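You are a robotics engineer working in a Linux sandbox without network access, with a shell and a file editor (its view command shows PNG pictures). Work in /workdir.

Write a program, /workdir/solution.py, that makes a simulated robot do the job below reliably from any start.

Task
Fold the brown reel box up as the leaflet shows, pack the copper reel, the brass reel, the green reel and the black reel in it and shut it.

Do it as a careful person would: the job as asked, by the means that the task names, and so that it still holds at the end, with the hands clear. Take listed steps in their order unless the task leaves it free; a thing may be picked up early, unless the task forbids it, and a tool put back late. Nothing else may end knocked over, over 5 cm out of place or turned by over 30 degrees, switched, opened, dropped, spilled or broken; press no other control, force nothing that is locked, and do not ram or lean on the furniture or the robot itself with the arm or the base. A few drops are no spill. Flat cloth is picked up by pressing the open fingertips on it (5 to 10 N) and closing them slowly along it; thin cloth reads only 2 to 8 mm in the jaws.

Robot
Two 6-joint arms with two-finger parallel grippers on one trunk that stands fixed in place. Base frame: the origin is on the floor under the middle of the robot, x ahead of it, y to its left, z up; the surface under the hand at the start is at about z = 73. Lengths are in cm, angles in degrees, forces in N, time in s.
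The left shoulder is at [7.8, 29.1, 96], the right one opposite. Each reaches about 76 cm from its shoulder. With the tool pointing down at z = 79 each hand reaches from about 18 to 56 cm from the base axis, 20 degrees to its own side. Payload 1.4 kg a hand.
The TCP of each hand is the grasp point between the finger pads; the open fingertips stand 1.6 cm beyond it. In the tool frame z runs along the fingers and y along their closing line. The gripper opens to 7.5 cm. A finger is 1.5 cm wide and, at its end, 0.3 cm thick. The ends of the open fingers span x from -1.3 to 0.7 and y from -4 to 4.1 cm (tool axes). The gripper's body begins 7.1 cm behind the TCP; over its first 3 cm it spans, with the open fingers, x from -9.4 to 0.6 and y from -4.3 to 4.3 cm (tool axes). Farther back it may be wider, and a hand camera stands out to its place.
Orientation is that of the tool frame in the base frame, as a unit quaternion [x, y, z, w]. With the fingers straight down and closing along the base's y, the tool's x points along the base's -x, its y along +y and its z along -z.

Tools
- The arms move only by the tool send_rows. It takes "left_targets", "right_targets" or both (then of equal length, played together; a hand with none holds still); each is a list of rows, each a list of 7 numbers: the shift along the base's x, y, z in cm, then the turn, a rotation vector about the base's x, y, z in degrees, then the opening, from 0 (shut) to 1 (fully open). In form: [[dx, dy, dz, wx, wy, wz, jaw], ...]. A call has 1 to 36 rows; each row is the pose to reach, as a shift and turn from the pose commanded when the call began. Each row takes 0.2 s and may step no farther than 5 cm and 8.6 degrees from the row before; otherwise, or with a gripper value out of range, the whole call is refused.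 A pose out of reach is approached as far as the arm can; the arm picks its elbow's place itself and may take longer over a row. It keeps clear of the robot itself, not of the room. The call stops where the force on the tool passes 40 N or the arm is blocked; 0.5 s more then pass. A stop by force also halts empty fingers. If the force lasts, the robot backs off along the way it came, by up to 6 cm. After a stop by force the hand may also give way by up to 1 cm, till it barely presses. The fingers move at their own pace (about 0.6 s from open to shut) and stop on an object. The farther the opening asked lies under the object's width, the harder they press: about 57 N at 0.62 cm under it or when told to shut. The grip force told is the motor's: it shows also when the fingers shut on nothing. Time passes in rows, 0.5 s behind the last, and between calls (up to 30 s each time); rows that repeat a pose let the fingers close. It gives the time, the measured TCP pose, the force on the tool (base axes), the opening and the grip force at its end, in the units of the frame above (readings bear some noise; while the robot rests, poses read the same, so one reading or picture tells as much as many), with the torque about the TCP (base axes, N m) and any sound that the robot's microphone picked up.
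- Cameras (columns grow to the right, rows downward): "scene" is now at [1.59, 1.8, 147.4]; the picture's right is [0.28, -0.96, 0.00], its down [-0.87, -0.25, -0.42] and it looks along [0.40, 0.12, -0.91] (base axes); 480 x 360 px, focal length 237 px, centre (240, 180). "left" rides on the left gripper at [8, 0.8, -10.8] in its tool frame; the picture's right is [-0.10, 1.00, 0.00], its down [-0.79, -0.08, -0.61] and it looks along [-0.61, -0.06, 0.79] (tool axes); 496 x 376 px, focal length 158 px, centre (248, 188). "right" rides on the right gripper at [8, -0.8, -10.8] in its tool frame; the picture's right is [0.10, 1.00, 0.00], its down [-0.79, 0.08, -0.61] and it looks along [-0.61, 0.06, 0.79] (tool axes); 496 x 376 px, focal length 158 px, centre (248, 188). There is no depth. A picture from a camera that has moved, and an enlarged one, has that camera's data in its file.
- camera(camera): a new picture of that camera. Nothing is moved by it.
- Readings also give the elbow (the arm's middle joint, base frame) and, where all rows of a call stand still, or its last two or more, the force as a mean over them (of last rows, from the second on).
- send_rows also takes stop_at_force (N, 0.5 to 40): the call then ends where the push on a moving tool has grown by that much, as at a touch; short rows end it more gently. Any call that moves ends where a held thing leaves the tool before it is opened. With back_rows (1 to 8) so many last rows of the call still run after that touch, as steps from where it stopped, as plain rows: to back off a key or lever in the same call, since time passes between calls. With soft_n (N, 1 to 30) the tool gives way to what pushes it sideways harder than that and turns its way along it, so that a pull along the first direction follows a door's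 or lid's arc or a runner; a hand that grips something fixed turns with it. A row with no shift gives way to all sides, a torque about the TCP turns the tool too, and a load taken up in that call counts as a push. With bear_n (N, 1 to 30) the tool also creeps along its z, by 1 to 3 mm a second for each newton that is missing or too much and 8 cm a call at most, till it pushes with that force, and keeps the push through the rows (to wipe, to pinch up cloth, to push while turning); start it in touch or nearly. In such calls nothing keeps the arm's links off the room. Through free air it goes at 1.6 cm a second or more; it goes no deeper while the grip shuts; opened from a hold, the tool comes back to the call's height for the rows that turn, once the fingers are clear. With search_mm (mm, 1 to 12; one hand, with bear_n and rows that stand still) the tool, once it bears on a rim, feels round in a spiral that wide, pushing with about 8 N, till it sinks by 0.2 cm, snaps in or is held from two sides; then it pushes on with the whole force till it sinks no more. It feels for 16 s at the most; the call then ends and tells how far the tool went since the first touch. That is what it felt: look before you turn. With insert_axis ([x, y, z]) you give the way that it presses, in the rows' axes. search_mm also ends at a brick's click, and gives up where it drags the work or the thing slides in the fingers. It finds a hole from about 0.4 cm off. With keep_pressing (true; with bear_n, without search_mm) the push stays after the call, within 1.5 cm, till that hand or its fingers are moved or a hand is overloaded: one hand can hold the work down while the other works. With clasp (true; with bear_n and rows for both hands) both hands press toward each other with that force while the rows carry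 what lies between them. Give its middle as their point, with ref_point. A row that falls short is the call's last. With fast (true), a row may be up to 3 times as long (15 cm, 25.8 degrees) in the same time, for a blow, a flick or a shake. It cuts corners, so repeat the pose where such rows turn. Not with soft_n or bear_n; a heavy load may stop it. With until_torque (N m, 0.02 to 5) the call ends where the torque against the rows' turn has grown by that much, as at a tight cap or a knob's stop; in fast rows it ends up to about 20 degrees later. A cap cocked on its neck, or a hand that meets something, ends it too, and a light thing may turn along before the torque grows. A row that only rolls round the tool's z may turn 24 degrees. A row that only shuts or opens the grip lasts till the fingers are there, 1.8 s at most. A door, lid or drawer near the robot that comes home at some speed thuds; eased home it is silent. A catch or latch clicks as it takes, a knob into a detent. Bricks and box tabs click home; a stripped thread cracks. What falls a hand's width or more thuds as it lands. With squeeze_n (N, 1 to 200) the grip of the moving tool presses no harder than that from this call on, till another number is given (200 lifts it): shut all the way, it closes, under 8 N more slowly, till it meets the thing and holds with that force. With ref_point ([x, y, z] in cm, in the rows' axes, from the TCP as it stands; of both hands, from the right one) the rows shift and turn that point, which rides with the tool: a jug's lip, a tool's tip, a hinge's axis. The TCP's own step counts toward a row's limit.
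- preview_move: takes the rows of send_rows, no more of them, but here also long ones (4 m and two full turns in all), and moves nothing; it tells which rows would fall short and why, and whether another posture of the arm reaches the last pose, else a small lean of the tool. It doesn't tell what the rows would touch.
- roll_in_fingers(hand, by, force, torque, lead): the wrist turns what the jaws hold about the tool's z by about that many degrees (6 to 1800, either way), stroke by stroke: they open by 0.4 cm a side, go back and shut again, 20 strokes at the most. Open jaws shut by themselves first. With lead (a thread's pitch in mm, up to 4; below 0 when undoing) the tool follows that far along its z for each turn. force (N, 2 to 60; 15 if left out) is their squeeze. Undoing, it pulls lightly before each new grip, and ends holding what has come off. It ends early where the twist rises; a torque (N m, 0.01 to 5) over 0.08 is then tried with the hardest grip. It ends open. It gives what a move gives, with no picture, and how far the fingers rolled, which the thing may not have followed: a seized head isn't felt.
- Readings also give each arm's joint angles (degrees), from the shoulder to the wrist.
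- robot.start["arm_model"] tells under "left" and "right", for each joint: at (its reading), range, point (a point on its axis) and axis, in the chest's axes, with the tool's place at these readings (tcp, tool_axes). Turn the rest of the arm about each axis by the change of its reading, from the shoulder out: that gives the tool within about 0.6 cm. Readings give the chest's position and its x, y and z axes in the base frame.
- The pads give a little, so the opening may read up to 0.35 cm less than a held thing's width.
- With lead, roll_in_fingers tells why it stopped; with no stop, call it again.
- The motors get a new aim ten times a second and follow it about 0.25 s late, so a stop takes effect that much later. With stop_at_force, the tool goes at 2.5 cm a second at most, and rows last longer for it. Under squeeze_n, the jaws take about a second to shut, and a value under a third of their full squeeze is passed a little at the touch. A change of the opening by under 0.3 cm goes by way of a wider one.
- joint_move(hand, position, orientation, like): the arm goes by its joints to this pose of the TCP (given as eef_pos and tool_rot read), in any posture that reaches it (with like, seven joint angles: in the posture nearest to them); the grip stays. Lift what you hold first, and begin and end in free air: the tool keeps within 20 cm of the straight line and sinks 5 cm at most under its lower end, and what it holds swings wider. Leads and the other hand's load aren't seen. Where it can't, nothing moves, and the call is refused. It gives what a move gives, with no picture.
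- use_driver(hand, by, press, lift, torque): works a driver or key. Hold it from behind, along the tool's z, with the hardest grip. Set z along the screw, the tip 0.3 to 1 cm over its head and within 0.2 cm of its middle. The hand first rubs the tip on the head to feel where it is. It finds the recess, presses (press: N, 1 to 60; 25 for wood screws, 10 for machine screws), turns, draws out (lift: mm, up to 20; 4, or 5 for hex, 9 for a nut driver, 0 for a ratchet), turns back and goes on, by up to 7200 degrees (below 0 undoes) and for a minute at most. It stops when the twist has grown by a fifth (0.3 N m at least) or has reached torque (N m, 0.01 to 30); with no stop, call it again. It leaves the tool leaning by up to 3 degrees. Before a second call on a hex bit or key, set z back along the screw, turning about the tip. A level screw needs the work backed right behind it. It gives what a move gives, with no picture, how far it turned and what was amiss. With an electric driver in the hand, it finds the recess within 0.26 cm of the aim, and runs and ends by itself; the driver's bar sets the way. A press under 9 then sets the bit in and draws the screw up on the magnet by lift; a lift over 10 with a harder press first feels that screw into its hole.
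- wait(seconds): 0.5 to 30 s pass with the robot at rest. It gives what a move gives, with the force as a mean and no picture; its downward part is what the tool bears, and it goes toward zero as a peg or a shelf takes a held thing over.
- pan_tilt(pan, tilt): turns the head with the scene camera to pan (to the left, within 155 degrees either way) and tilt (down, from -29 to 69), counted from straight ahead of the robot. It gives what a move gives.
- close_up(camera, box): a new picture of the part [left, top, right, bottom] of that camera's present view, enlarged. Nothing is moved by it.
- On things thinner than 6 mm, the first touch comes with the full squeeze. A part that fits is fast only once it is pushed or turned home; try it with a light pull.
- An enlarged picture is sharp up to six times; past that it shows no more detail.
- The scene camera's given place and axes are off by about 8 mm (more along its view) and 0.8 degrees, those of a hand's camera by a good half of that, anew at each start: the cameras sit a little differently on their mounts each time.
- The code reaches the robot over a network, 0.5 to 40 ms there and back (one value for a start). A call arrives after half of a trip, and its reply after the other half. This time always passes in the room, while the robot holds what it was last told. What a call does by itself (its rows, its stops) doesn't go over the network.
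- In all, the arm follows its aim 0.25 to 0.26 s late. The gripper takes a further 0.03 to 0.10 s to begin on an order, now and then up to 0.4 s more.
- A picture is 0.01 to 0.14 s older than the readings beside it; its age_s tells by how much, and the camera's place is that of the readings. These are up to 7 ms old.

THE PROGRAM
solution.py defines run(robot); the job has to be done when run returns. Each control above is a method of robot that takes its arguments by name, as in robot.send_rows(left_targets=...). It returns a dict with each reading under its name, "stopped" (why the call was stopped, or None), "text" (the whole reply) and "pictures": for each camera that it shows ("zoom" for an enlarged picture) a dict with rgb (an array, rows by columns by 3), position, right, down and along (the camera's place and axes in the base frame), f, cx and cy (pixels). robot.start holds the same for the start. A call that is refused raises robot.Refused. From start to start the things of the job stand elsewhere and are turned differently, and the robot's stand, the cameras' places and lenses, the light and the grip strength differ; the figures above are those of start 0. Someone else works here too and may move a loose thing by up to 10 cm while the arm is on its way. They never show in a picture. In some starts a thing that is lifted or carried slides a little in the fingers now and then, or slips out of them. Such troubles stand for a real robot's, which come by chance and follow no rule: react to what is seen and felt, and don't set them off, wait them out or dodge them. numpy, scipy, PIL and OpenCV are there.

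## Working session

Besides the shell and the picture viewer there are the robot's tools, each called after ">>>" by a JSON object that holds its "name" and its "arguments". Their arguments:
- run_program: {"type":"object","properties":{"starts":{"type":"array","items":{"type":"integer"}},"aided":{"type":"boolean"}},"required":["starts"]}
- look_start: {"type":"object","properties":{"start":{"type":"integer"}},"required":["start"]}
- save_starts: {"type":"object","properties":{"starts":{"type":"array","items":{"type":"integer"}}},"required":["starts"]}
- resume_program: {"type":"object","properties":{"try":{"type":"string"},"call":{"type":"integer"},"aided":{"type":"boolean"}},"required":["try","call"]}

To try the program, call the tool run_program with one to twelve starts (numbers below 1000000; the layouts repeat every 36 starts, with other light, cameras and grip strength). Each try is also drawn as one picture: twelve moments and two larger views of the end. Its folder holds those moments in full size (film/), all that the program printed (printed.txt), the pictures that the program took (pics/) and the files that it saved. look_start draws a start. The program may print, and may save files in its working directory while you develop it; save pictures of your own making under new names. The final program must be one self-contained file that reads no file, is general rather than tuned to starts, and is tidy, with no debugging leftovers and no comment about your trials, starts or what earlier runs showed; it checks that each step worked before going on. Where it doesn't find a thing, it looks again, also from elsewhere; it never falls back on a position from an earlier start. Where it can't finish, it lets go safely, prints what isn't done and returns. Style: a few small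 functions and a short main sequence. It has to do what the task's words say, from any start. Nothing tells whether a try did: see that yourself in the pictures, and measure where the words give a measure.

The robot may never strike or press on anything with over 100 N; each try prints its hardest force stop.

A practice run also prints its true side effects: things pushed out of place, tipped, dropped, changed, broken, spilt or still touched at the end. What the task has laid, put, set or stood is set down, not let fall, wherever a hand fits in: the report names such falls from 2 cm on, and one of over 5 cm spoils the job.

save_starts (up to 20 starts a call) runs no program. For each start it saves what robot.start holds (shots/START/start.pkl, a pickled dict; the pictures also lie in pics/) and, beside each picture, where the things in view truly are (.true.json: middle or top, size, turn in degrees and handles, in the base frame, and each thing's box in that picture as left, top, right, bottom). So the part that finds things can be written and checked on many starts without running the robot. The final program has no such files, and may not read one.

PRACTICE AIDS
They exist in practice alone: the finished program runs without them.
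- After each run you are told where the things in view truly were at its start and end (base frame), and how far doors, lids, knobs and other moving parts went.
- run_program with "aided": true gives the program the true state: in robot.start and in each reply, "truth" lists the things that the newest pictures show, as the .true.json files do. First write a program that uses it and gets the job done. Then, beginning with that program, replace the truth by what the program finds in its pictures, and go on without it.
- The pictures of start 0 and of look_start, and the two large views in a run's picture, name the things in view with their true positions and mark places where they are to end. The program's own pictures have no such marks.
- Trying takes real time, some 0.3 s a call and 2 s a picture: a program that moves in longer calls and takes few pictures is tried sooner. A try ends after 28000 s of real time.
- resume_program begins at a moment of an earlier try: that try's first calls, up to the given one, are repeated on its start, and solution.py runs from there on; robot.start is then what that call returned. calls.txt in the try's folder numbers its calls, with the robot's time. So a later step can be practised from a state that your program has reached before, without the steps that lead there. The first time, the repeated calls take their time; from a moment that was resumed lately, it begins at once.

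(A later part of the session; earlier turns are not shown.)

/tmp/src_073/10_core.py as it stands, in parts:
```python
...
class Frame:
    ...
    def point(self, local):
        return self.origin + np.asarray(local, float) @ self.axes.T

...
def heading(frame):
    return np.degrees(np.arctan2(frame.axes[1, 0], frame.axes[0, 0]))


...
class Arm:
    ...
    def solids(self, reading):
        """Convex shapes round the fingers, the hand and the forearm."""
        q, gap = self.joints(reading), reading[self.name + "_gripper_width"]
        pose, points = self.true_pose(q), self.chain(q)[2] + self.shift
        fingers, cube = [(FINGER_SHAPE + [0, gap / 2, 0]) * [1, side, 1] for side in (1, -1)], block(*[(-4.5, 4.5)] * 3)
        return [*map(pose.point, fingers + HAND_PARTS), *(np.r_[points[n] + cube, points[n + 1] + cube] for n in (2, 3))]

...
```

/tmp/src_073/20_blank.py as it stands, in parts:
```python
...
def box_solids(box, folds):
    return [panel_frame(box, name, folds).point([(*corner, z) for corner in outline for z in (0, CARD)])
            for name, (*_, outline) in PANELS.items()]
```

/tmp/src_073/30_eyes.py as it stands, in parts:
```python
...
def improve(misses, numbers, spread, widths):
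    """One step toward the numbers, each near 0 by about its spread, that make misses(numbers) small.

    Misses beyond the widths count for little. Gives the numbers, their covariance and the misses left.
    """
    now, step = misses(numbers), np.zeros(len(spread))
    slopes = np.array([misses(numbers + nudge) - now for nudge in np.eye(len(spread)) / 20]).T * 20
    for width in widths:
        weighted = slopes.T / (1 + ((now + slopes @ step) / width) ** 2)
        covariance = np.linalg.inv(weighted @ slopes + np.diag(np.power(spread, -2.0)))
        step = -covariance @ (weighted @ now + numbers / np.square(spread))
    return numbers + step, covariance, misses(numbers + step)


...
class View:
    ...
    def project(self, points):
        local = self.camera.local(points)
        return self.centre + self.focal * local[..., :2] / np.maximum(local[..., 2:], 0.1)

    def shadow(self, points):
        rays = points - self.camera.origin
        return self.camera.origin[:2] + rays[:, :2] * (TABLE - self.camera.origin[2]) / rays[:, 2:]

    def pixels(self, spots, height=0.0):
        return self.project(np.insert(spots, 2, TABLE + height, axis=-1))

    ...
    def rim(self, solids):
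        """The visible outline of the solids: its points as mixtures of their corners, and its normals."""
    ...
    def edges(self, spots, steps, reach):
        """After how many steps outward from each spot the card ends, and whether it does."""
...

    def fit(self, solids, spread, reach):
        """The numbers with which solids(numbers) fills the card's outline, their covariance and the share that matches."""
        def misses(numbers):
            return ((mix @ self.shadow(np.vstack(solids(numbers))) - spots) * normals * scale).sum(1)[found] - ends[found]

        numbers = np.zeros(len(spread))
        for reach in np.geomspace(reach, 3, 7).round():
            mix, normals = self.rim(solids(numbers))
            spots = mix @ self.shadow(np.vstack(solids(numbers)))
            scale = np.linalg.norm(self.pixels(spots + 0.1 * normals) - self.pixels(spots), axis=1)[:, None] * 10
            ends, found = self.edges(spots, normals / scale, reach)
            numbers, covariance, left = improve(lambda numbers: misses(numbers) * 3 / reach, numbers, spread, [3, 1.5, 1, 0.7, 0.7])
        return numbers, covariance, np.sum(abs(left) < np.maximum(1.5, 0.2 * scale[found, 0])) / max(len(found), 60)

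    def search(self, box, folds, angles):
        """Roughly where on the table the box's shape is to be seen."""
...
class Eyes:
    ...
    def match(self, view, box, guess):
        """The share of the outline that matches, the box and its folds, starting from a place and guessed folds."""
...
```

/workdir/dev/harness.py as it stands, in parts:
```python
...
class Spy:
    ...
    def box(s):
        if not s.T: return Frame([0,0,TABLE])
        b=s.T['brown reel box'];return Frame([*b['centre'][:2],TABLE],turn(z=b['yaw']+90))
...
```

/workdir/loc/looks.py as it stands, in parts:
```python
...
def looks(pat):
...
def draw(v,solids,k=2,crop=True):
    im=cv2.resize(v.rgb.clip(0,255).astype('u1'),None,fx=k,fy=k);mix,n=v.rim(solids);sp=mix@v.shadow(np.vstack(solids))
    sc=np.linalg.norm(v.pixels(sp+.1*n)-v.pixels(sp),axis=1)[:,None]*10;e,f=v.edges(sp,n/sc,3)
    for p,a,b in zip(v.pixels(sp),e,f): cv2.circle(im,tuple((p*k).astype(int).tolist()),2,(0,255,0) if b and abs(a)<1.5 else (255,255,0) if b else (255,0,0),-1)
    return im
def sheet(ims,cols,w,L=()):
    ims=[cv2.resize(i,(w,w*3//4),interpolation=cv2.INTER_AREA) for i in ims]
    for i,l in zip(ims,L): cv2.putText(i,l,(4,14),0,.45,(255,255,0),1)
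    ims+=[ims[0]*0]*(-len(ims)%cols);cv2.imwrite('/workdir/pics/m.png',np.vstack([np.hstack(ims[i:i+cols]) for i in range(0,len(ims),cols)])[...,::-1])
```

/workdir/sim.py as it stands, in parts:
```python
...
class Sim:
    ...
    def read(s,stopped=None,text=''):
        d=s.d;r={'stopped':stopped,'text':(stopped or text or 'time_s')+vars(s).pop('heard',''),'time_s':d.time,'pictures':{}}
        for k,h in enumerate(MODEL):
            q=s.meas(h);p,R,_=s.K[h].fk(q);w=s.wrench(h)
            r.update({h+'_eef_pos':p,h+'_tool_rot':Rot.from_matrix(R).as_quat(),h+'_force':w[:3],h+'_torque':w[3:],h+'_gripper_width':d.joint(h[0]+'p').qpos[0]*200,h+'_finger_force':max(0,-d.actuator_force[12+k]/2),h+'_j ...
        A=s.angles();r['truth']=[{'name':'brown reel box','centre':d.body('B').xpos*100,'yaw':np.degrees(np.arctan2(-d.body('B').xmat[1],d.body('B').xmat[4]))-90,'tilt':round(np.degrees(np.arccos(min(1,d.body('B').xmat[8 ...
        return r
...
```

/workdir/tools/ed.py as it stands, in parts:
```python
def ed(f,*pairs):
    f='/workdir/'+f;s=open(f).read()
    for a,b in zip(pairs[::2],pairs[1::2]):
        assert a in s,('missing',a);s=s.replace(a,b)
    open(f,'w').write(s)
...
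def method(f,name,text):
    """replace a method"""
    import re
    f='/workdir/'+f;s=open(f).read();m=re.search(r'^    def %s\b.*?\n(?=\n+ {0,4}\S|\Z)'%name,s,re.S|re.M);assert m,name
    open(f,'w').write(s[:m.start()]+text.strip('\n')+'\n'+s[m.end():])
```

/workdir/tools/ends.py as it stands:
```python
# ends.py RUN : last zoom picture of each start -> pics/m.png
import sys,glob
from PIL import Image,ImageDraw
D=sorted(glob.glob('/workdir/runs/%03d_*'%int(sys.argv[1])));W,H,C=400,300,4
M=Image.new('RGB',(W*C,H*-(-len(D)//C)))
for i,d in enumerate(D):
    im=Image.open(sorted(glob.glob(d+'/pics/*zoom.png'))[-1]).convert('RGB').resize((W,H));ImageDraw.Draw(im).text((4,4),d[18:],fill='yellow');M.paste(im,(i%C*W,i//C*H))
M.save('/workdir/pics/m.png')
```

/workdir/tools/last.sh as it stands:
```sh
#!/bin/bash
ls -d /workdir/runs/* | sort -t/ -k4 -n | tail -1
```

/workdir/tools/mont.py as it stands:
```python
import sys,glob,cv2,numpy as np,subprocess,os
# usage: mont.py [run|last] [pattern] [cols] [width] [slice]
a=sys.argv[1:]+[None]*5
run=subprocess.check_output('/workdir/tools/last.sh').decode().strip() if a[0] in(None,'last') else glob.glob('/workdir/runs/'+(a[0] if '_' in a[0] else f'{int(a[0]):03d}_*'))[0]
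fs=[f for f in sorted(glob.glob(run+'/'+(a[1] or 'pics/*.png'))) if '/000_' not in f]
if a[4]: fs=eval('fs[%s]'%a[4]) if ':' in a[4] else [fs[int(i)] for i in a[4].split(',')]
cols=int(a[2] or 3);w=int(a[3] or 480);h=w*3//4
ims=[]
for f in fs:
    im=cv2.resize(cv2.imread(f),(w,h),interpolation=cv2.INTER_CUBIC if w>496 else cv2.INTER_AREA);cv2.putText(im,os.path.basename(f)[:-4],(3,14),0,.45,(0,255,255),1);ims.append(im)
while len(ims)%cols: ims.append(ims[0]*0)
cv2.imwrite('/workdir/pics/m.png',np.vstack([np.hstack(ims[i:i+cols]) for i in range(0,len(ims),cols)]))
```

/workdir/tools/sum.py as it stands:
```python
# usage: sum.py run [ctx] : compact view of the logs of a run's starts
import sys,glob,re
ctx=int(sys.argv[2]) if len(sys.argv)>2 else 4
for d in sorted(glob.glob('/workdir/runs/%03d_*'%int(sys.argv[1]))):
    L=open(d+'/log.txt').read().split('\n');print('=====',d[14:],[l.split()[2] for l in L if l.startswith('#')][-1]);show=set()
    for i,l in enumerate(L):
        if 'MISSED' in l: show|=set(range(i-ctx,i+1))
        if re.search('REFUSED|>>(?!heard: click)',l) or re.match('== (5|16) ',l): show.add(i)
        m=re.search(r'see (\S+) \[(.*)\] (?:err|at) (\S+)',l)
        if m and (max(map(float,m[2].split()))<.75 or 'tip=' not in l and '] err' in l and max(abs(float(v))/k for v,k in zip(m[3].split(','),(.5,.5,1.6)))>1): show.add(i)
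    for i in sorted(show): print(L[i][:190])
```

```bash
cd /workdir && python3 tools/ends.py 078 && python3 tools/sum.py 078 | tail -60; grep -n -A60 "== 15" runs/078_start103/log.txt | cut -c1-200
```

```text
===== 078_start100 t=497
== 5 (call 121) 
== 16 (call 258) 
===== 078_start102 t=506
== 5 (call 121) 
== 16 (call 258) 
===== 078_start103 t=511
== 5 (call 102) 
#236 tuck_flap(w) t=458 
#237 withdraw t=463 |l F3 w7.41 |r F1 w7.46 
   reels co:? br:? gr:? bl:?
   see lid_angle [0.3  0.34 0.61 0.59 0.21 0.88 0.91 0.81] at 35.9,-0.7,97.7 BW=95/nan LID=50/nan FL=50/nan
!!! MISSED shut the lid the lid stands open
== 16 (call 259) 
===== 078_start104 t=464
== 5 (call 102) 
== 16 (call 239) 
===== 078_start105 t=511
== 5 (call 127) 
== 16 (call 264) 
===== 078_start107 t=488
== 5 (call 115) 
== 16 (call 253) 
206:== 15 (call 219) 
207-#220 withdraw t=416 |l F3 w7.48 |r F2 w7.36 
208-   reels co(33.6,-0.2,) br(38.2,9.2,) gr(38.2,2.2,) bl(33.8,6.8,)
209-   see lid_angle [0.96 0.96 0.57 0.73] at 35.8,4.5,0.8 BW=36/nan FL=57/nan
210-#223 turn_box t=421 |l F3 w0.89/57 
211-#224 turn_box t=426 |l F6 w0.89/57 
212-#225 turn_box t=427 |l F2 w3.47 
213-   see shut_lid [1.] at 36.1,-1.3,97.8 BW=39/nan
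214-#228 lower_lid t=432 |l F2 w7.41 !!ik l [46, 65, 32, 80, 90, 54] 3/0.1 
215-#229 lower_lid t=436 |l F2 w7.41 |r F2 w0.00 
216-#230 lower_lid t=440 |l e0.2,-0.7,0.4 F4 w7.41 
217-#231 tuck_flap t=443 |r e-0.0,-0.4,-0.3 F2 w5.00 
218-#232 tuck_flap t=445 |l F2 w7.41 
219-#233 tuck_flap t=447 |l F2 w7.41 |r e-0.2,-0.2,-0.4 F3 w3.50 
220-#234 tuck_flap t=449 |r F6 w3.50/2 
221-#235 tuck_flap t=452 |l F2 w7.41 |r e-0.1,-0.1,-0.5 F6 w4.68 
222-#236 tuck_flap(w) t=458 
223-#237 withdraw t=463 |l F3 w7.41 |r F1 w7.46 
224-   reels co:? br:? gr:? bl:?
225-   see lid_angle [0.3  0.34 0.61 0.59 0.21 0.88 0.91 0.81] at 35.9,-0.7,97.7 BW=95/nan LID=50/nan FL=50/nan
226-!!! MISSED shut the lid the lid stands open
227-#241 withdraw t=467 |l F2 w7.41 
228-#242 withdraw t=469 |r F1 w7.46 
229-#243 withdraw t=470 |l F2 w7.41 
230-#244 withdraw t=472 |r F2 w7.46 
231-#245 withdraw t=474 |l F3 w7.41 |r e-0.3,-0.4,-0.1 F3 w7.46 
232-   reels co:? br:? gr:? bl:?
233-   see lid_angle [0.49 0.34 0.6  0.81] at 36.0,-1.2,97.7 BW=87/nan LID=92/nan FL=92/nan
234-#248 lower_lid t=479 |l F2 w7.41 
235-#249 lower_lid t=483 |l F2 w7.41 |r F2 w0.00 
236-#250 lower_lid t=487 |l e-0.7,0.3,-1.1 F2 w7.41 
237-#251 tuck_flap t=490 |r e-0.2,-0.4,-0.7 F2 w4.97 
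238-#252 tuck_flap t=492 |l F3 w7.41 
239-#253 tuck_flap t=495 |l e0.3,-0.5,0.1 F2 w7.41 |r e-0.4,0.6,-0.1 F1 w3.55 
240-#254 tuck_flap t=497 |r e-0.5,0.6,-0.2 F2 w3.53 
241-#255 tuck_flap t=500 |l F1 w7.41 |r e-0.1,0.5,-0.0 F9 w4.64 
242-#256 tuck_flap(w) t=506 
243-#257 withdraw t=511 |l F3 w7.41 |r F2 w7.48 
244-   reels co:? br:? gr:? bl:?
245-   see lid_angle [0.8  0.34 0.52 0.8 ] at 36.4,-3.2,98.9 BW=89/nan
246-== 16 (call 259) 
```

View /workdir/pics/m.png

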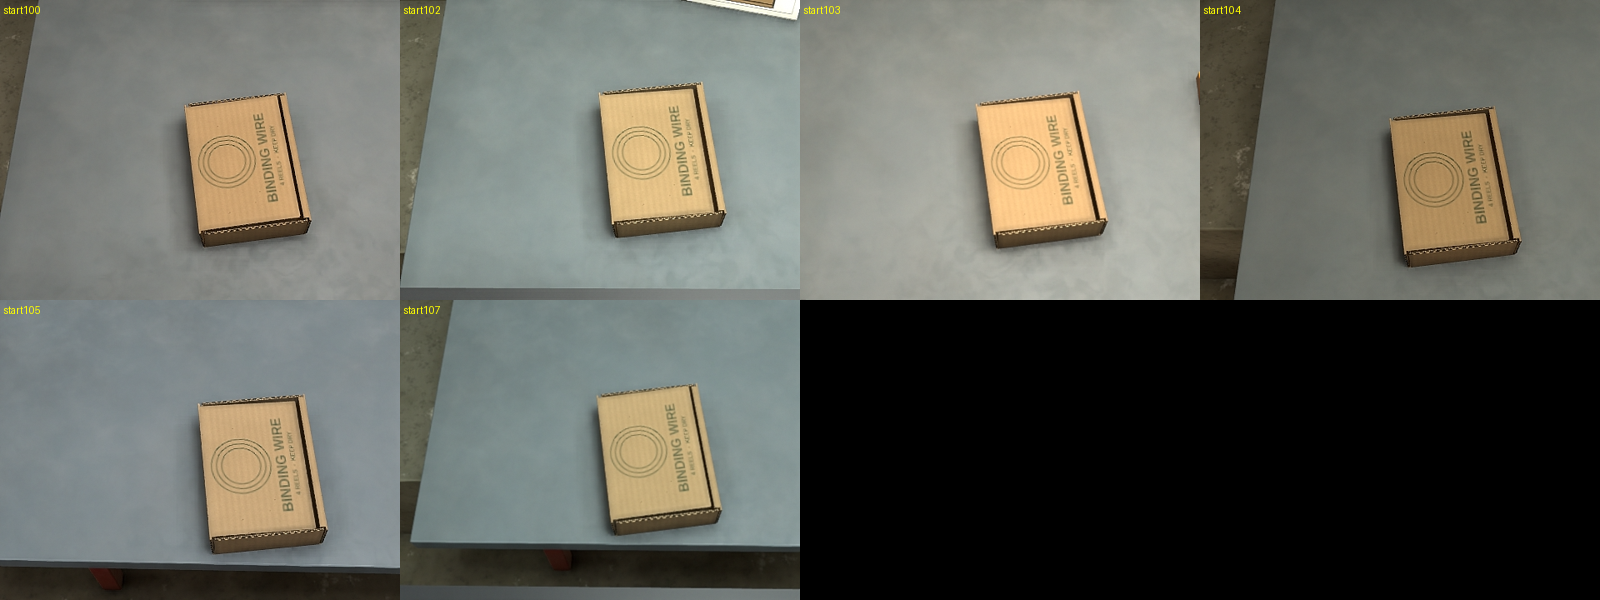

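```bash
cd /workdir; cp -r src /tmp/src_078; cat loc/looks.py; ls runs/078_start103/pics | tail -12; python3 tools/mont.py 078_start103 'pics/*.png' 3 600 -8:; grep -h "see lid_angle" runs/07[38]_*/log.txt runs/067_*/log.txt | cut -c1-160
```

```text
# library for replaying saved locate views: looks(run_glob) -> list ; redo(d) -> (E, shares) ; draw ; sheet
import sys,glob,pickle;sys.path.insert(0,'/workdir/tools');import mk2
exec(mk2.source());np.set_printoptions(precision=2,suppress=True,linewidth=200)
def looks(pat):
    for r in sorted(glob.glob('/workdir/runs/'+pat+'/looks.pkl')):
        f=open(r,'rb')
        while True:
            try: d=pickle.load(f)
            except EOFError: break
            v=object.__new__(View);vars(v).update(d['view']);v.rgb=v.rgb.astype('f4');v.camera=Frame(*v.camera);d['view']=v;d['run']=r.split('/')[-2]
            E=object.__new__(Eyes);E.box=Frame(*d['box']);E.folds=dict(d['folds']);E.look=lambda *a,v=v:v;d['E']=E
            b=d['T']['brown reel box'];d['true']=on_table(*b['centre'][:2],b['yaw']+90);yield d
def draw(v,solids,k=2,crop=True):
    im=cv2.resize(v.rgb.clip(0,255).astype('u1'),None,fx=k,fy=k);mix,n=v.rim(solids);sp=mix@v.shadow(np.vstack(solids))
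    sc=np.linalg.norm(v.pixels(sp+.1*n)-v.pixels(sp),axis=1)[:,None]*10;e,f=v.edges(sp,n/sc,3)
    for p,a,b in zip(v.pixels(sp),e,f): cv2.circle(im,tuple((p*k).astype(int).tolist()),2,(0,255,0) if b and abs(a)<1.5 else (255,255,0) if b else (255,0,0),-1)
    return im
def sheet(ims,cols,w,L=()):
    ims=[cv2.resize(i,(w,w*3//4),interpolation=cv2.INTER_AREA) for i in ims]
    for i,l in zip(ims,L): cv2.putText(i,l,(4,14),0,.45,(255,255,0),1)
    ims+=[ims[0]*0]*(-len(ims)%cols);cv2.imwrite('/workdir/pics/m.png',np.vstack([np.hstack(ims[i:i+cols]) for i in range(0,len(ims),cols)])[...,::-1])
280_zoom.json
280_zoom.png
281_zoom.json
281_zoom.png
287_zoom.json
287_zoom.png
288_zoom.json
288_zoom.png
301_zoom.json
301_zoom.png
302_zoom.json
302_zoom.png
   see lid_angle [0.88 0.88 0.65 0.75] at 35.9,-1.9,-0.4 BW=33/nan LID=14/nan FL=51/nan
   see lid_angle [0.38 0.41 0.62 0.57 0.19 0.93 0.91 0.93] at 35.2,-0.4,96.7 BW=96/nan LID=92/nan FL=92/nan
   see lid_angle [0.96 0.96 0.68 0.75] at 35.8,-2.1,0.5 BW=30/nan LID=18/nan FL=50/nan
   see lid_angle [0.28 0.35 0.63 0.63 0.18 0.48 0.93 0.92] at 36.2,-1.2,97.9 BW=95/nan LID=84/nan FL=67/nan
   see lid_angle [0.97 0.97 0.55 0.75] at 35.9,-2.2,0.2 BW=32/nan LID=17/nan FL=50/nan
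   see lid_angle [0.36 0.4  0.62 0.83] at 35.8,-2.0,98.0 BW=87/nan LID=92/nan FL=92/nan
   see lid_angle [0.97 0.98 0.68 0.77] at 35.8,-2.1,0.6 BW=29/nan LID=16/nan FL=48/nan
   see lid_angle [0.4  0.46 0.69 0.88] at 35.8,-2.3,98.5 BW=90/nan LID=92/nan FL=92/nan
   see lid_angle [0.94 0.94 0.52 0.76] at 36.1,-3.6,-0.3 BW=42/nan FL=59/nan
   see lid_angle [0.4  0.45 0.67 0.78] at 36.0,-1.6,99.7 BW=94/nan LID=92/nan FL=92/nan
   see lid_angle [0.99 0.99 0.76 0.78] at 36.1,1.4,-0.2 BW=32/nan LID=15/nan FL=49/nan
   see lid_angle [0.35 0.4  0.66 0.84] at 36.1,-1.5,97.4 BW=88/nan LID=92/nan FL=92/nan
   see lid_angle [0.88 0.88 0.7  0.74] at 36.0,-2.2,-0.4 BW=26/nan LID=18/nan FL=52/nan
   see lid_angle [0.4  0.47 0.67 0.95] at 36.2,-2.6,97.2 BW=87/nan LID=92/nan FL=92/nan
   see lid_angle [0.99 0.97 0.8  0.77] at 35.9,4.3,0.0 BW=37/nan FL=57/nan
   see lid_angle [0.39 0.47 0.66 0.9 ] at 36.3,-2.8,97.5 BW=87/nan LID=92/nan FL=92/nan
   see lid_angle [0.98 0.98 0.74 0.78] at 35.8,1.2,-0.3 BW=31/nan LID=15/nan FL=50/nan
   see lid_angle [0.41 0.47 0.66 0.78] at 36.2,-2.3,98.4 BW=89/nan LID=92/nan FL=92/nan
   see lid_angle [0.85 0.87 0.72 0.73] at 35.8,1.8,-0.4 BW=28/nan LID=14/nan FL=53/nan
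   see lid_angle [0.36 0.42 0.67 0.83] at 35.8,-2.1,96.7 BW=87/nan LID=92/nan FL=92/nan
   see lid_angle [0.96 0.96 0.57 0.73] at 35.8,4.5,0.8 BW=36/nan FL=57/nan
   see lid_angle [0.3  0.34 0.61 0.59 0.21 0.88 0.91 0.81] at 35.9,-0.7,97.7 BW=95/nan LID=50/nan FL=50/nan
   see lid_angle [0.49 0.34 0.6  0.81] at 36.0,-1.2,97.7 BW=87/nan LID=92/nan FL=92/nan
   see lid_angle [0.8  0.34 0.52 0.8 ] at 36.4,-3.2,98.9 BW=89/nan
   see lid_angle [0.97 0.99 0.52 0.72] at 35.5,-4.0,0.2 BW=33/nan LID=15/nan FL=50/nan
   see lid_angle [0.36 0.4  0.61 0.76] at 35.7,-1.5,97.9 BW=91/nan LID=92/nan FL=92/nan
   see lid_angle [1.   0.98 0.74 0.77] at 35.9,4.1,1.0 BW=39/nan FL=55/nan
   see lid_angle [0.35 0.41 0.65 0.88] at 36.3,-1.9,96.8 BW=88/nan LID=92/nan FL=92/nan
   see lid_angle [0.95 0.97 0.73 0.74] at 36.0,2.5,0.2 BW=27/nan LID=13/nan FL=53/nan
   see lid_angle [0.38 0.43 0.69 0.85] at 36.1,-2.1,97.9 BW=87/nan LID=92/nan FL=92/nan
   see lid_angle [0.91 0.91 0.8  0.76] err -0.0,-0.0,-0.6 BW=39/41 FL=63/51
   see lid_angle [0.35 0.41 0.6  0.86] err -0.0,-0.0,0.4 BW=89/89 LID=92/94 FL=92/86
   see lid_angle [0.81 0.8  0.64 0.66] err 0.0,0.2,-0.1 BW=38/40 FL=58/51
   see lid_angle [0.33 0.39 0.68 0.81] err -0.0,0.1,0.4 BW=88/89 LID=92/94 FL=92/85
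   see lid_angle [0.94 0.97 0.57 0.76] err 0.1,0.1,-0.1 BW=28/40 LID=13/0 FL=53/51
   see lid_angle [0.34 0.41 0.6  0.85] err 0.0,0.1,0.4 BW=87/88 LID=92/93 FL=92/87
   see lid_angle [0.98 0.99 0.57 0.74] err 0.2,-0.1,-0.4 BW=34/41 LID=16/5 FL=50/51
   see lid_angle [0.35 0.38 0.49 0.79] err 0.1,0.0,-0.2 BW=89/90 LID=92/93 FL=92/87
   see lid_angle [0.94 0.94 0.75 0.76] err 0.1,0.0,0.3 BW=30/41 LID=12/0 FL=49/46
   see lid_angle [0.4  0.48 0.66 0.96] err 0.1,0.0,0.2 BW=87/87 LID=92/91 FL=92/88
   see lid_angle [0.98 0.99 0.73 0.73] err 0.1,0.1,-0.9 BW=35/41 LID=14/4 FL=49/50
   see lid_angle [0.37 0.44 0.69 0.83] err -0.0,0.1,0.4 BW=90/90 LID=92/93 FL=92/87
   see lid_angle [0.99 1.   0.72 0.74] err -0.0,0.1,-0.3 BW=35/41 LID=15/4 FL=48/50
   see lid_angle [0.43 0.48 0.68 0.89] err -0.1,0.2,-0.0 BW=90/87 LID=92/91 FL=92/88
```

View /workdir/pics/m.png

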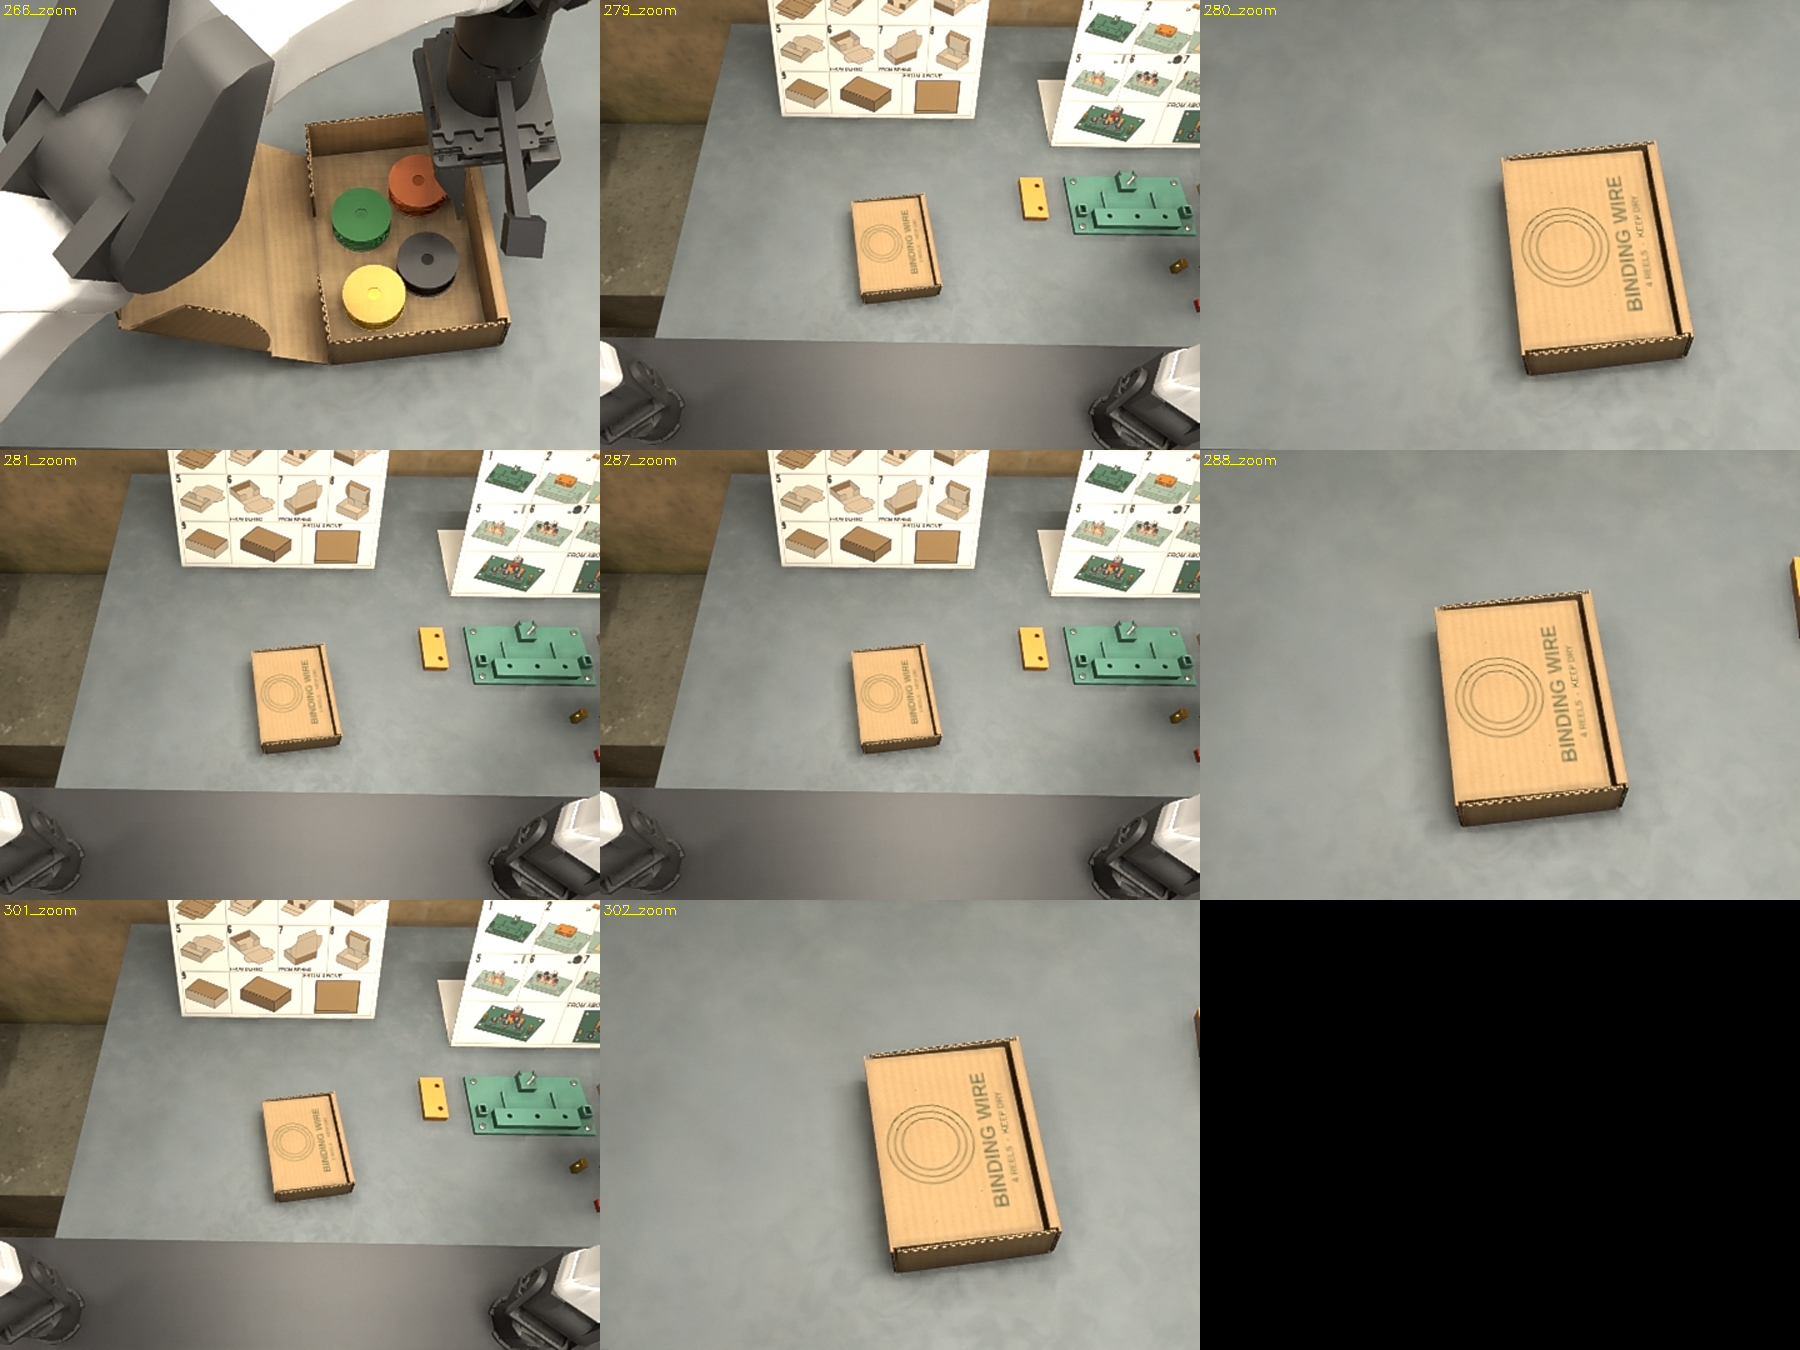

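```bash
cd /workdir && sed -i "s/            b=d\['T'\]\['brown reel box'\];d\['true'\]=on_table(\*b\['centre'\]\[:2\],b\['yaw'\]+90);yield d/            b=d['T'].get('brown reel box');d['true']=b and on_table(*b['centre'][:2],b['yaw']+90);yield d/" loc/looks.py && cat > loc/k1.py <<'E'
exec(open('/workdir/loc/looks.py').read())
ims=[];L=[]
for d in looks('07[38]_*'):
    if d['tag']!='lid_angle' or heading(d['E'].box)<45: continue
    E=d['E'];v=d['view'];s,b,f=E.match(v,E.box,d['G'][-1])
    print(d['run'],d['n'],round(v.focal),'%.2f'%s,b.origin[:2]-E.box.origin[:2],{k:round(f[k]) for k in ('back','lid','flap',('wing',1),('wing',-1))})
    if v.focal>600:
        im=draw(v,box_solids(b,f),3);c=(v.project(b.point([0,0,3]))*3).astype(int);ims.append(im[max(c[1]-375,0):c[1]+375,max(c[0]-500,0):c[0]+500]);L.append(d['run']+' %.2f'%s)
sheet(ims[:12],4,480,L)
E
python3 loc/k1.py
```

```text
073_start85 237 345 0.93 [-0.15  0.6 ] {'back': 95, 'lid': 92, 'flap': 92, ('wing', 1): 92, ('wing', -1): 97}
073_start92 280 348 0.92 [-0.16  0.5 ] {'back': 95, 'lid': 92, 'flap': 92, ('wing', 1): 92, ('wing', -1): 98}
073_start94 244 752 0.82 [-0.01 -0.27] {'back': 87, 'lid': 92, 'flap': 92, ('wing', 1): 93, ('wing', -1): 99}
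073_start95 253 750 0.88 [ 0.05 -0.87] {'back': 90, 'lid': 92, 'flap': 92, ('wing', 1): 90, ('wing', -1): 98}
073_start96 256 757 0.79 [ 0.06 -0.91] {'back': 94, 'lid': 92, 'flap': 92, ('wing', 1): 90, ('wing', -1): 99}
073_start97 255 750 0.83 [-0.05  0.05] {'back': 88, 'lid': 92, 'flap': 92, ('wing', 1): 95, ('wing', -1): 94}
073_start98 247 744 0.95 [ 0.13 -1.24] {'back': 87, 'lid': 92, 'flap': 92, ('wing', 1): 90, ('wing', -1): 95}
073_start99 261 716 0.89 [ 0.18 -1.41] {'back': 87, 'lid': 92, 'flap': 92, ('wing', 1): 98, ('wing', -1): 90}
078_start100 258 722 0.86 [ 0.03 -0.9 ] {'back': 90, 'lid': 92, 'flap': 92, ('wing', 1): 93, ('wing', -1): 95}
078_start102 258 746 0.83 [ 0.03 -0.63] {'back': 87, 'lid': 92, 'flap': 92, ('wing', 1): 97, ('wing', -1): 90}
078_start103 240 350 0.79 [-0.12  0.56] {'back': 95, 'lid': 92, 'flap': 92, ('wing', 1): 95, ('wing', -1): 90}
078_start103 247 746 0.81 [ 0.09 -0.47] {'back': 87, 'lid': 92, 'flap': 92, ('wing', 1): 95, ('wing', -1): 90}
078_start103 259 740 0.80 [ 0.33 -2.04] {'back': 89, 'lid': 92, 'flap': 92, ('wing', 1): 95, ('wing', -1): 90}
078_start104 239 732 0.75 [-0.06 -0.09] {'back': 91, 'lid': 92, 'flap': 92, ('wing', 1): 92, ('wing', -1): 100}
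078_start105 264 756 0.88 [ 0.06 -0.45] {'back': 88, 'lid': 92, 'flap': 92, ('wing', 1): 93, ('wing', -1): 94}
078_start107 253 721 0.86 [ 0.06 -0.7 ] {'back': 87, 'lid': 92, 'flap': 92, ('wing', 1): 97, ('wing', -1): 90}
```

View /workdir/pics/m.png

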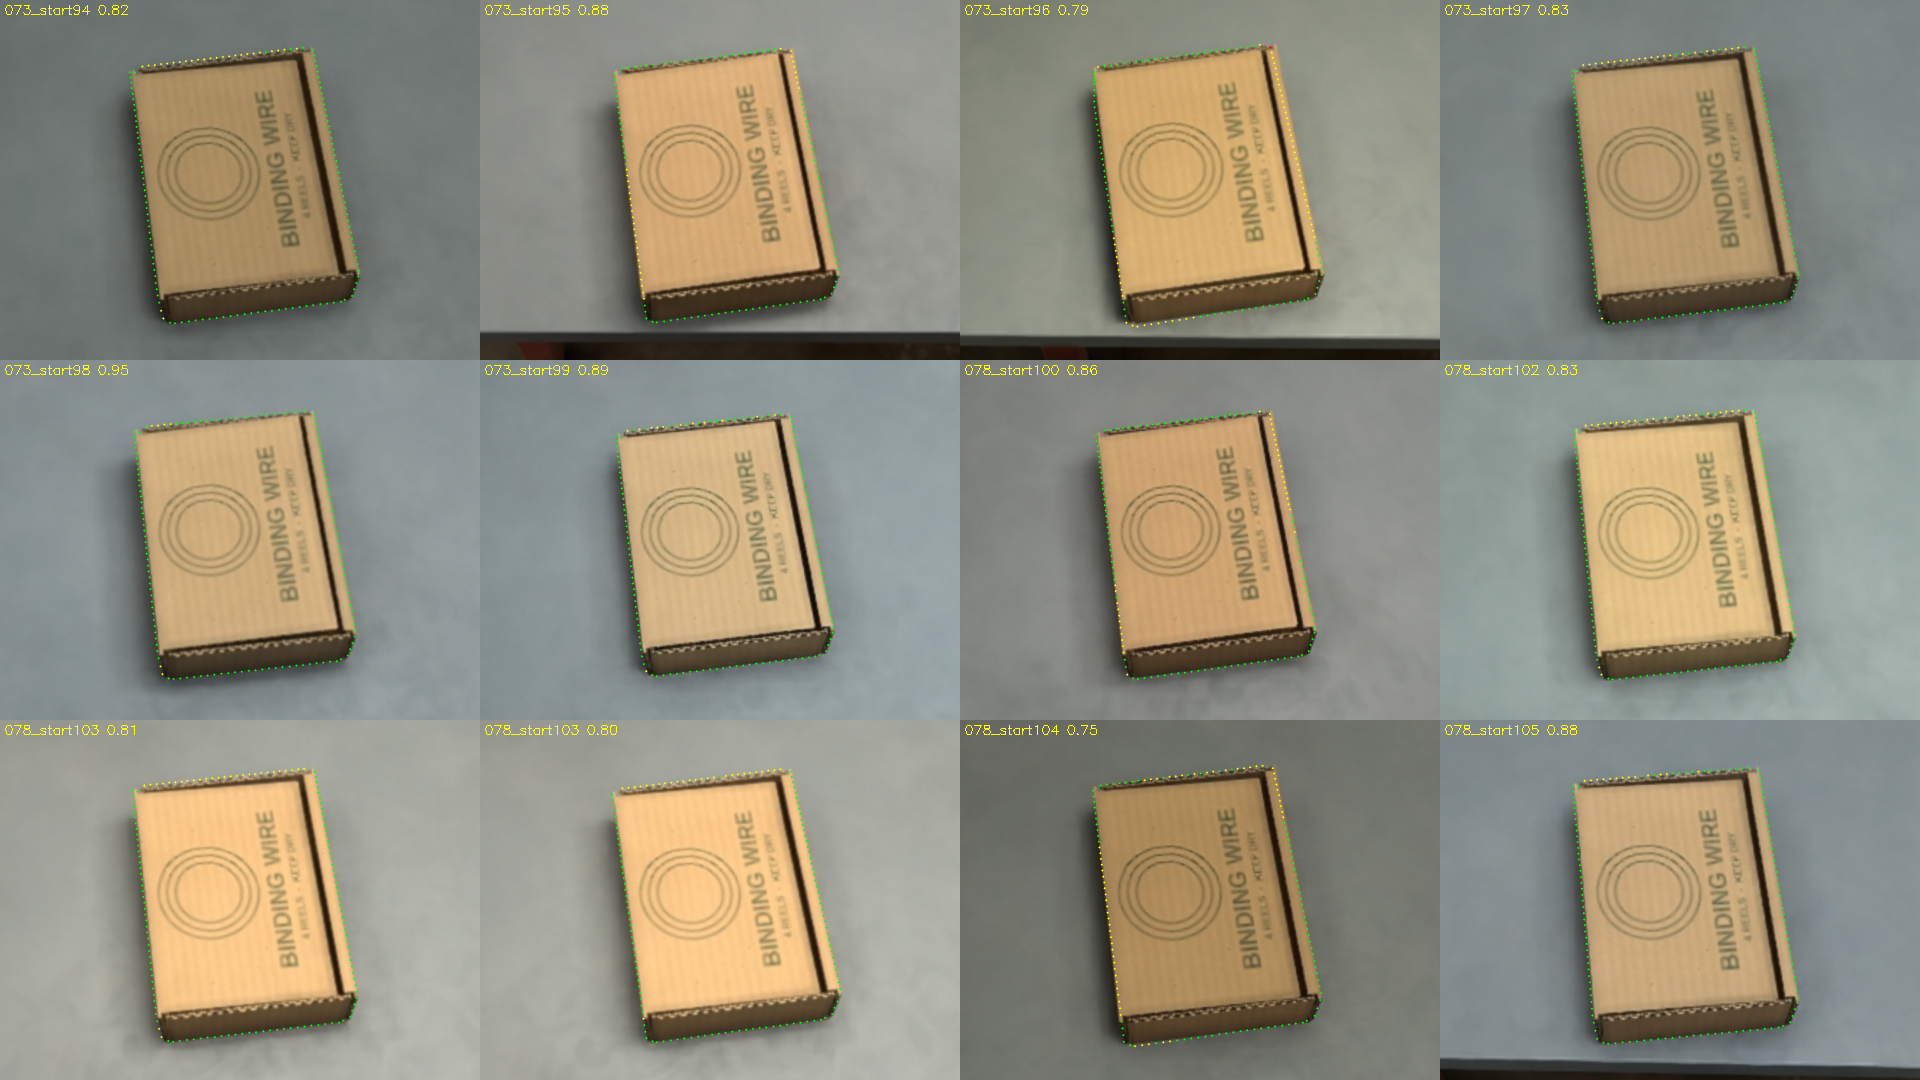

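```bash
cd /workdir && cat > loc/k2.py <<'E'
exec(open('/workdir/loc/looks.py').read())
ims=[];L=[]
for d in [*looks('078_start103'),*looks('073_start92')]:
    if d['tag']!='lid_angle' or heading(d['E'].box)<45 or d['view'].focal>600: continue
    E=d['E'];v=d['view']
    for g in d['G']:
        b0=v.search(E.box,{**E.folds,**g},range(-48,49,8));s,b,f=E.match(v,b0,g)
        print(d['run'],d['n'],'%.2f'%s,b0.origin[:2],heading(b0),b.origin[:2],{k:round(f[k]) for k in ('back','lid','flap',('wing',1),('wing',-1))})
        im=draw(v,box_solids(b,f),5);c=(v.project(b.point([0,0,3]))*5).astype(int);ims.append(im[max(c[1]-375,0):c[1]+375,max(c[0]-500,0):c[0]+500]);L.append(d['run']+' %.2f'%s)
sheet(ims[:12],4,400,L)
E
python3 loc/k2.py
```

```text
078_start103 240 0.22 [40.5 -4.5] 145.80575517248815 [38.34 -4.03] {'back': 57, 'lid': 0, 'flap': 57, ('wing', 1): 95, ('wing', -1): 90}
078_start103 240 0.85 [36.5 -3. ] 105.80575517248816 [36.01 -0.94] {'back': 89, 'lid': 89, 'flap': 50, ('wing', 1): 95, ('wing', -1): 90}
078_start103 240 0.91 [35.5 -1. ] 97.80575517248816 [35.94 -0.73] {'back': 95, 'lid': 50, 'flap': 50, ('wing', 1): 95, ('wing', -1): 90}
078_start103 240 0.81 [36. -1.] 97.80575517248816 [35.94 -0.76] {'back': 94, 'lid': 92, 'flap': 92, ('wing', 1): 95, ('wing', -1): 90}
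073_start92 280 0.22 [41. -5.] 145.66770461212278 [36.89 -3.07] {'back': 60, 'lid': 18, 'flap': 50, ('wing', 1): 92, ('wing', -1): 98}
073_start92 280 0.48 [36.5 -3.5] 105.66770461212278 [36.17 -0.92] {'back': 48, 'lid': 42, 'flap': 50, ('wing', 1): 92, ('wing', -1): 98}
073_start92 280 0.94 [36.  -1.5] 97.66770461212278 [36.2  -1.19] {'back': 95, 'lid': 84, 'flap': 67, ('wing', 1): 92, ('wing', -1): 98}
073_start92 280 0.92 [36.  -1.5] 97.66770461212278 [36.18 -1.08] {'back': 95, 'lid': 92, 'flap': 92, ('wing', 1): 92, ('wing', -1): 98}
```

View /workdir/pics/m.png

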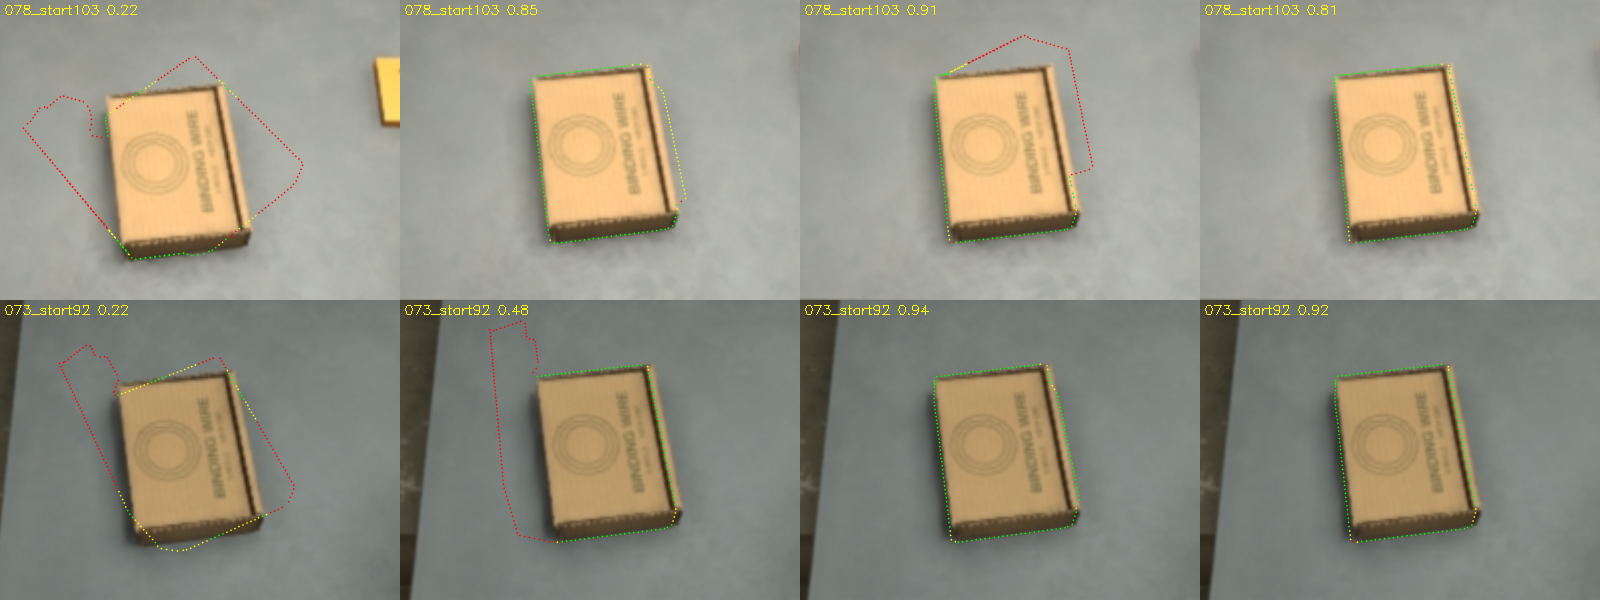

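```bash
cd /workdir && cat > /tmp/e.py <<'E'
from ed import *
method('src/30_eyes.py','fit','''    def fit(self, solids, spread, reach):
        """The numbers with which solids(numbers) fills the card's outline, their covariance and the share that matches."""
        def misses(numbers):
            return ((mix @ self.shadow(np.vstack(solids(numbers))) - spots) * normals * scale).sum(1)[found] - ends[found]

        better = np.zeros(len(spread))
        for reach in [*np.geomspace(reach, 3, 7).round(), 3]:
            numbers = better
            mix, normals = self.rim(solids(numbers))
            spots = mix @ self.shadow(np.vstack(solids(numbers)))
            scale = np.linalg.norm(self.pixels(spots + 0.1 * normals) - self.pixels(spots), axis=1)[:, None] * 10
            ends, found = self.edges(spots, normals / scale, reach)
            better, covariance = improve(lambda numbers: misses(numbers) * 3 / reach, numbers, spread, [3, 1.5, 1, 0.7, 0.7])
        return numbers, covariance, np.sum(found & (abs(ends) < np.maximum(1.5, 0.2 * scale[:, 0]))) / max(len(found), 60)
''')
ed('src/30_eyes.py',"Gives the numbers, their covariance and the misses left.","Gives the numbers and their covariance.","    return numbers + step, covariance, misses(numbers + step)","    return numbers + step, covariance")
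E
PYTHONPATH=tools python3 /tmp/e.py; diff /tmp/src_078/30_eyes.py src/30_eyes.py
cat > loc/k3.py <<'E'
# replays all stored looks with the current sources; saves results
exec(open('/workdir/loc/looks.py').read())
import os
if os.environ.get('OLD'): exec(''.join(open(f).read() for f in sorted(glob.glob(os.environ['OLD']+'/*.py'))))
if os.environ.get('PATCH'): exec(open(os.environ['PATCH']).read())
R={}
for d in looks(sys.argv[1]):
    if len(sys.argv)>3 and d['tag'] not in sys.argv[3:]: continue
    E=d['E'];v=d['view'];G=d['G'] or [{}]
    M=[E.match(v,E.box if v.focal>380 else v.search(E.box,{**E.folds,**g},range(-48,49,8)),g) for g in G]
    s,b,f=max(M,key=lambda m:m[0])
    R[d['run'],d['n']]=dict(tag=d['tag'],S=np.array([m[0] for m in M]),b=np.r_[b.origin[:2],heading(b)],f=f,t=d['true'] and np.r_[d['true'].origin[:2],heading(d['true'])],T=d['T'],focal=v.focal)
pickle.dump(R,open(sys.argv[2],'wb'));print(len(R))
E
export OMP_NUM_THREADS=1 OPENBLAS_NUM_THREADS=1; (time OLD=/tmp/src_078 python3 loc/k3.py '0[67][5738]_*' /tmp/old.pkl) 2>&1 | head -3 & python3 loc/k3.py '0[67][5738]_*' /tmp/new.pkl; wait
```

```text
17c17
<     Misses beyond the widths count for little. Gives the numbers, their covariance and the misses left.
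---
>     Misses beyond the widths count for little. Gives the numbers and their covariance.
25c25
<     return numbers + step, covariance, misses(numbers + step)
---
>     return numbers + step, covariance
99,100c99,101
<         numbers = np.zeros(len(spread))
<         for reach in np.geomspace(reach, 3, 7).round():
---
>         better = np.zeros(len(spread))
>         for reach in [*np.geomspace(reach, 3, 7).round(), 3]:
>             numbers = better
105,106c106,107
<             numbers, covariance, left = improve(lambda numbers: misses(numbers) * 3 / reach, numbers, spread, [3, 1.5, 1, 0.7, 0.7])
<         return numbers, covariance, np.sum(abs(left) < np.maximum(1.5, 0.2 * scale[found, 0])) / max(len(found), 60)
---
>             better, covariance = improve(lambda numbers: misses(numbers) * 3 / reach, numbers, spread, [3, 1.5, 1, 0.7, 0.7])
>         return numbers, covariance, np.sum(found & (abs(ends) < np.maximum(1.5, 0.2 * scale[:, 0]))) / max(len(found), 60)
1259

real	3m31.353s
1259
```

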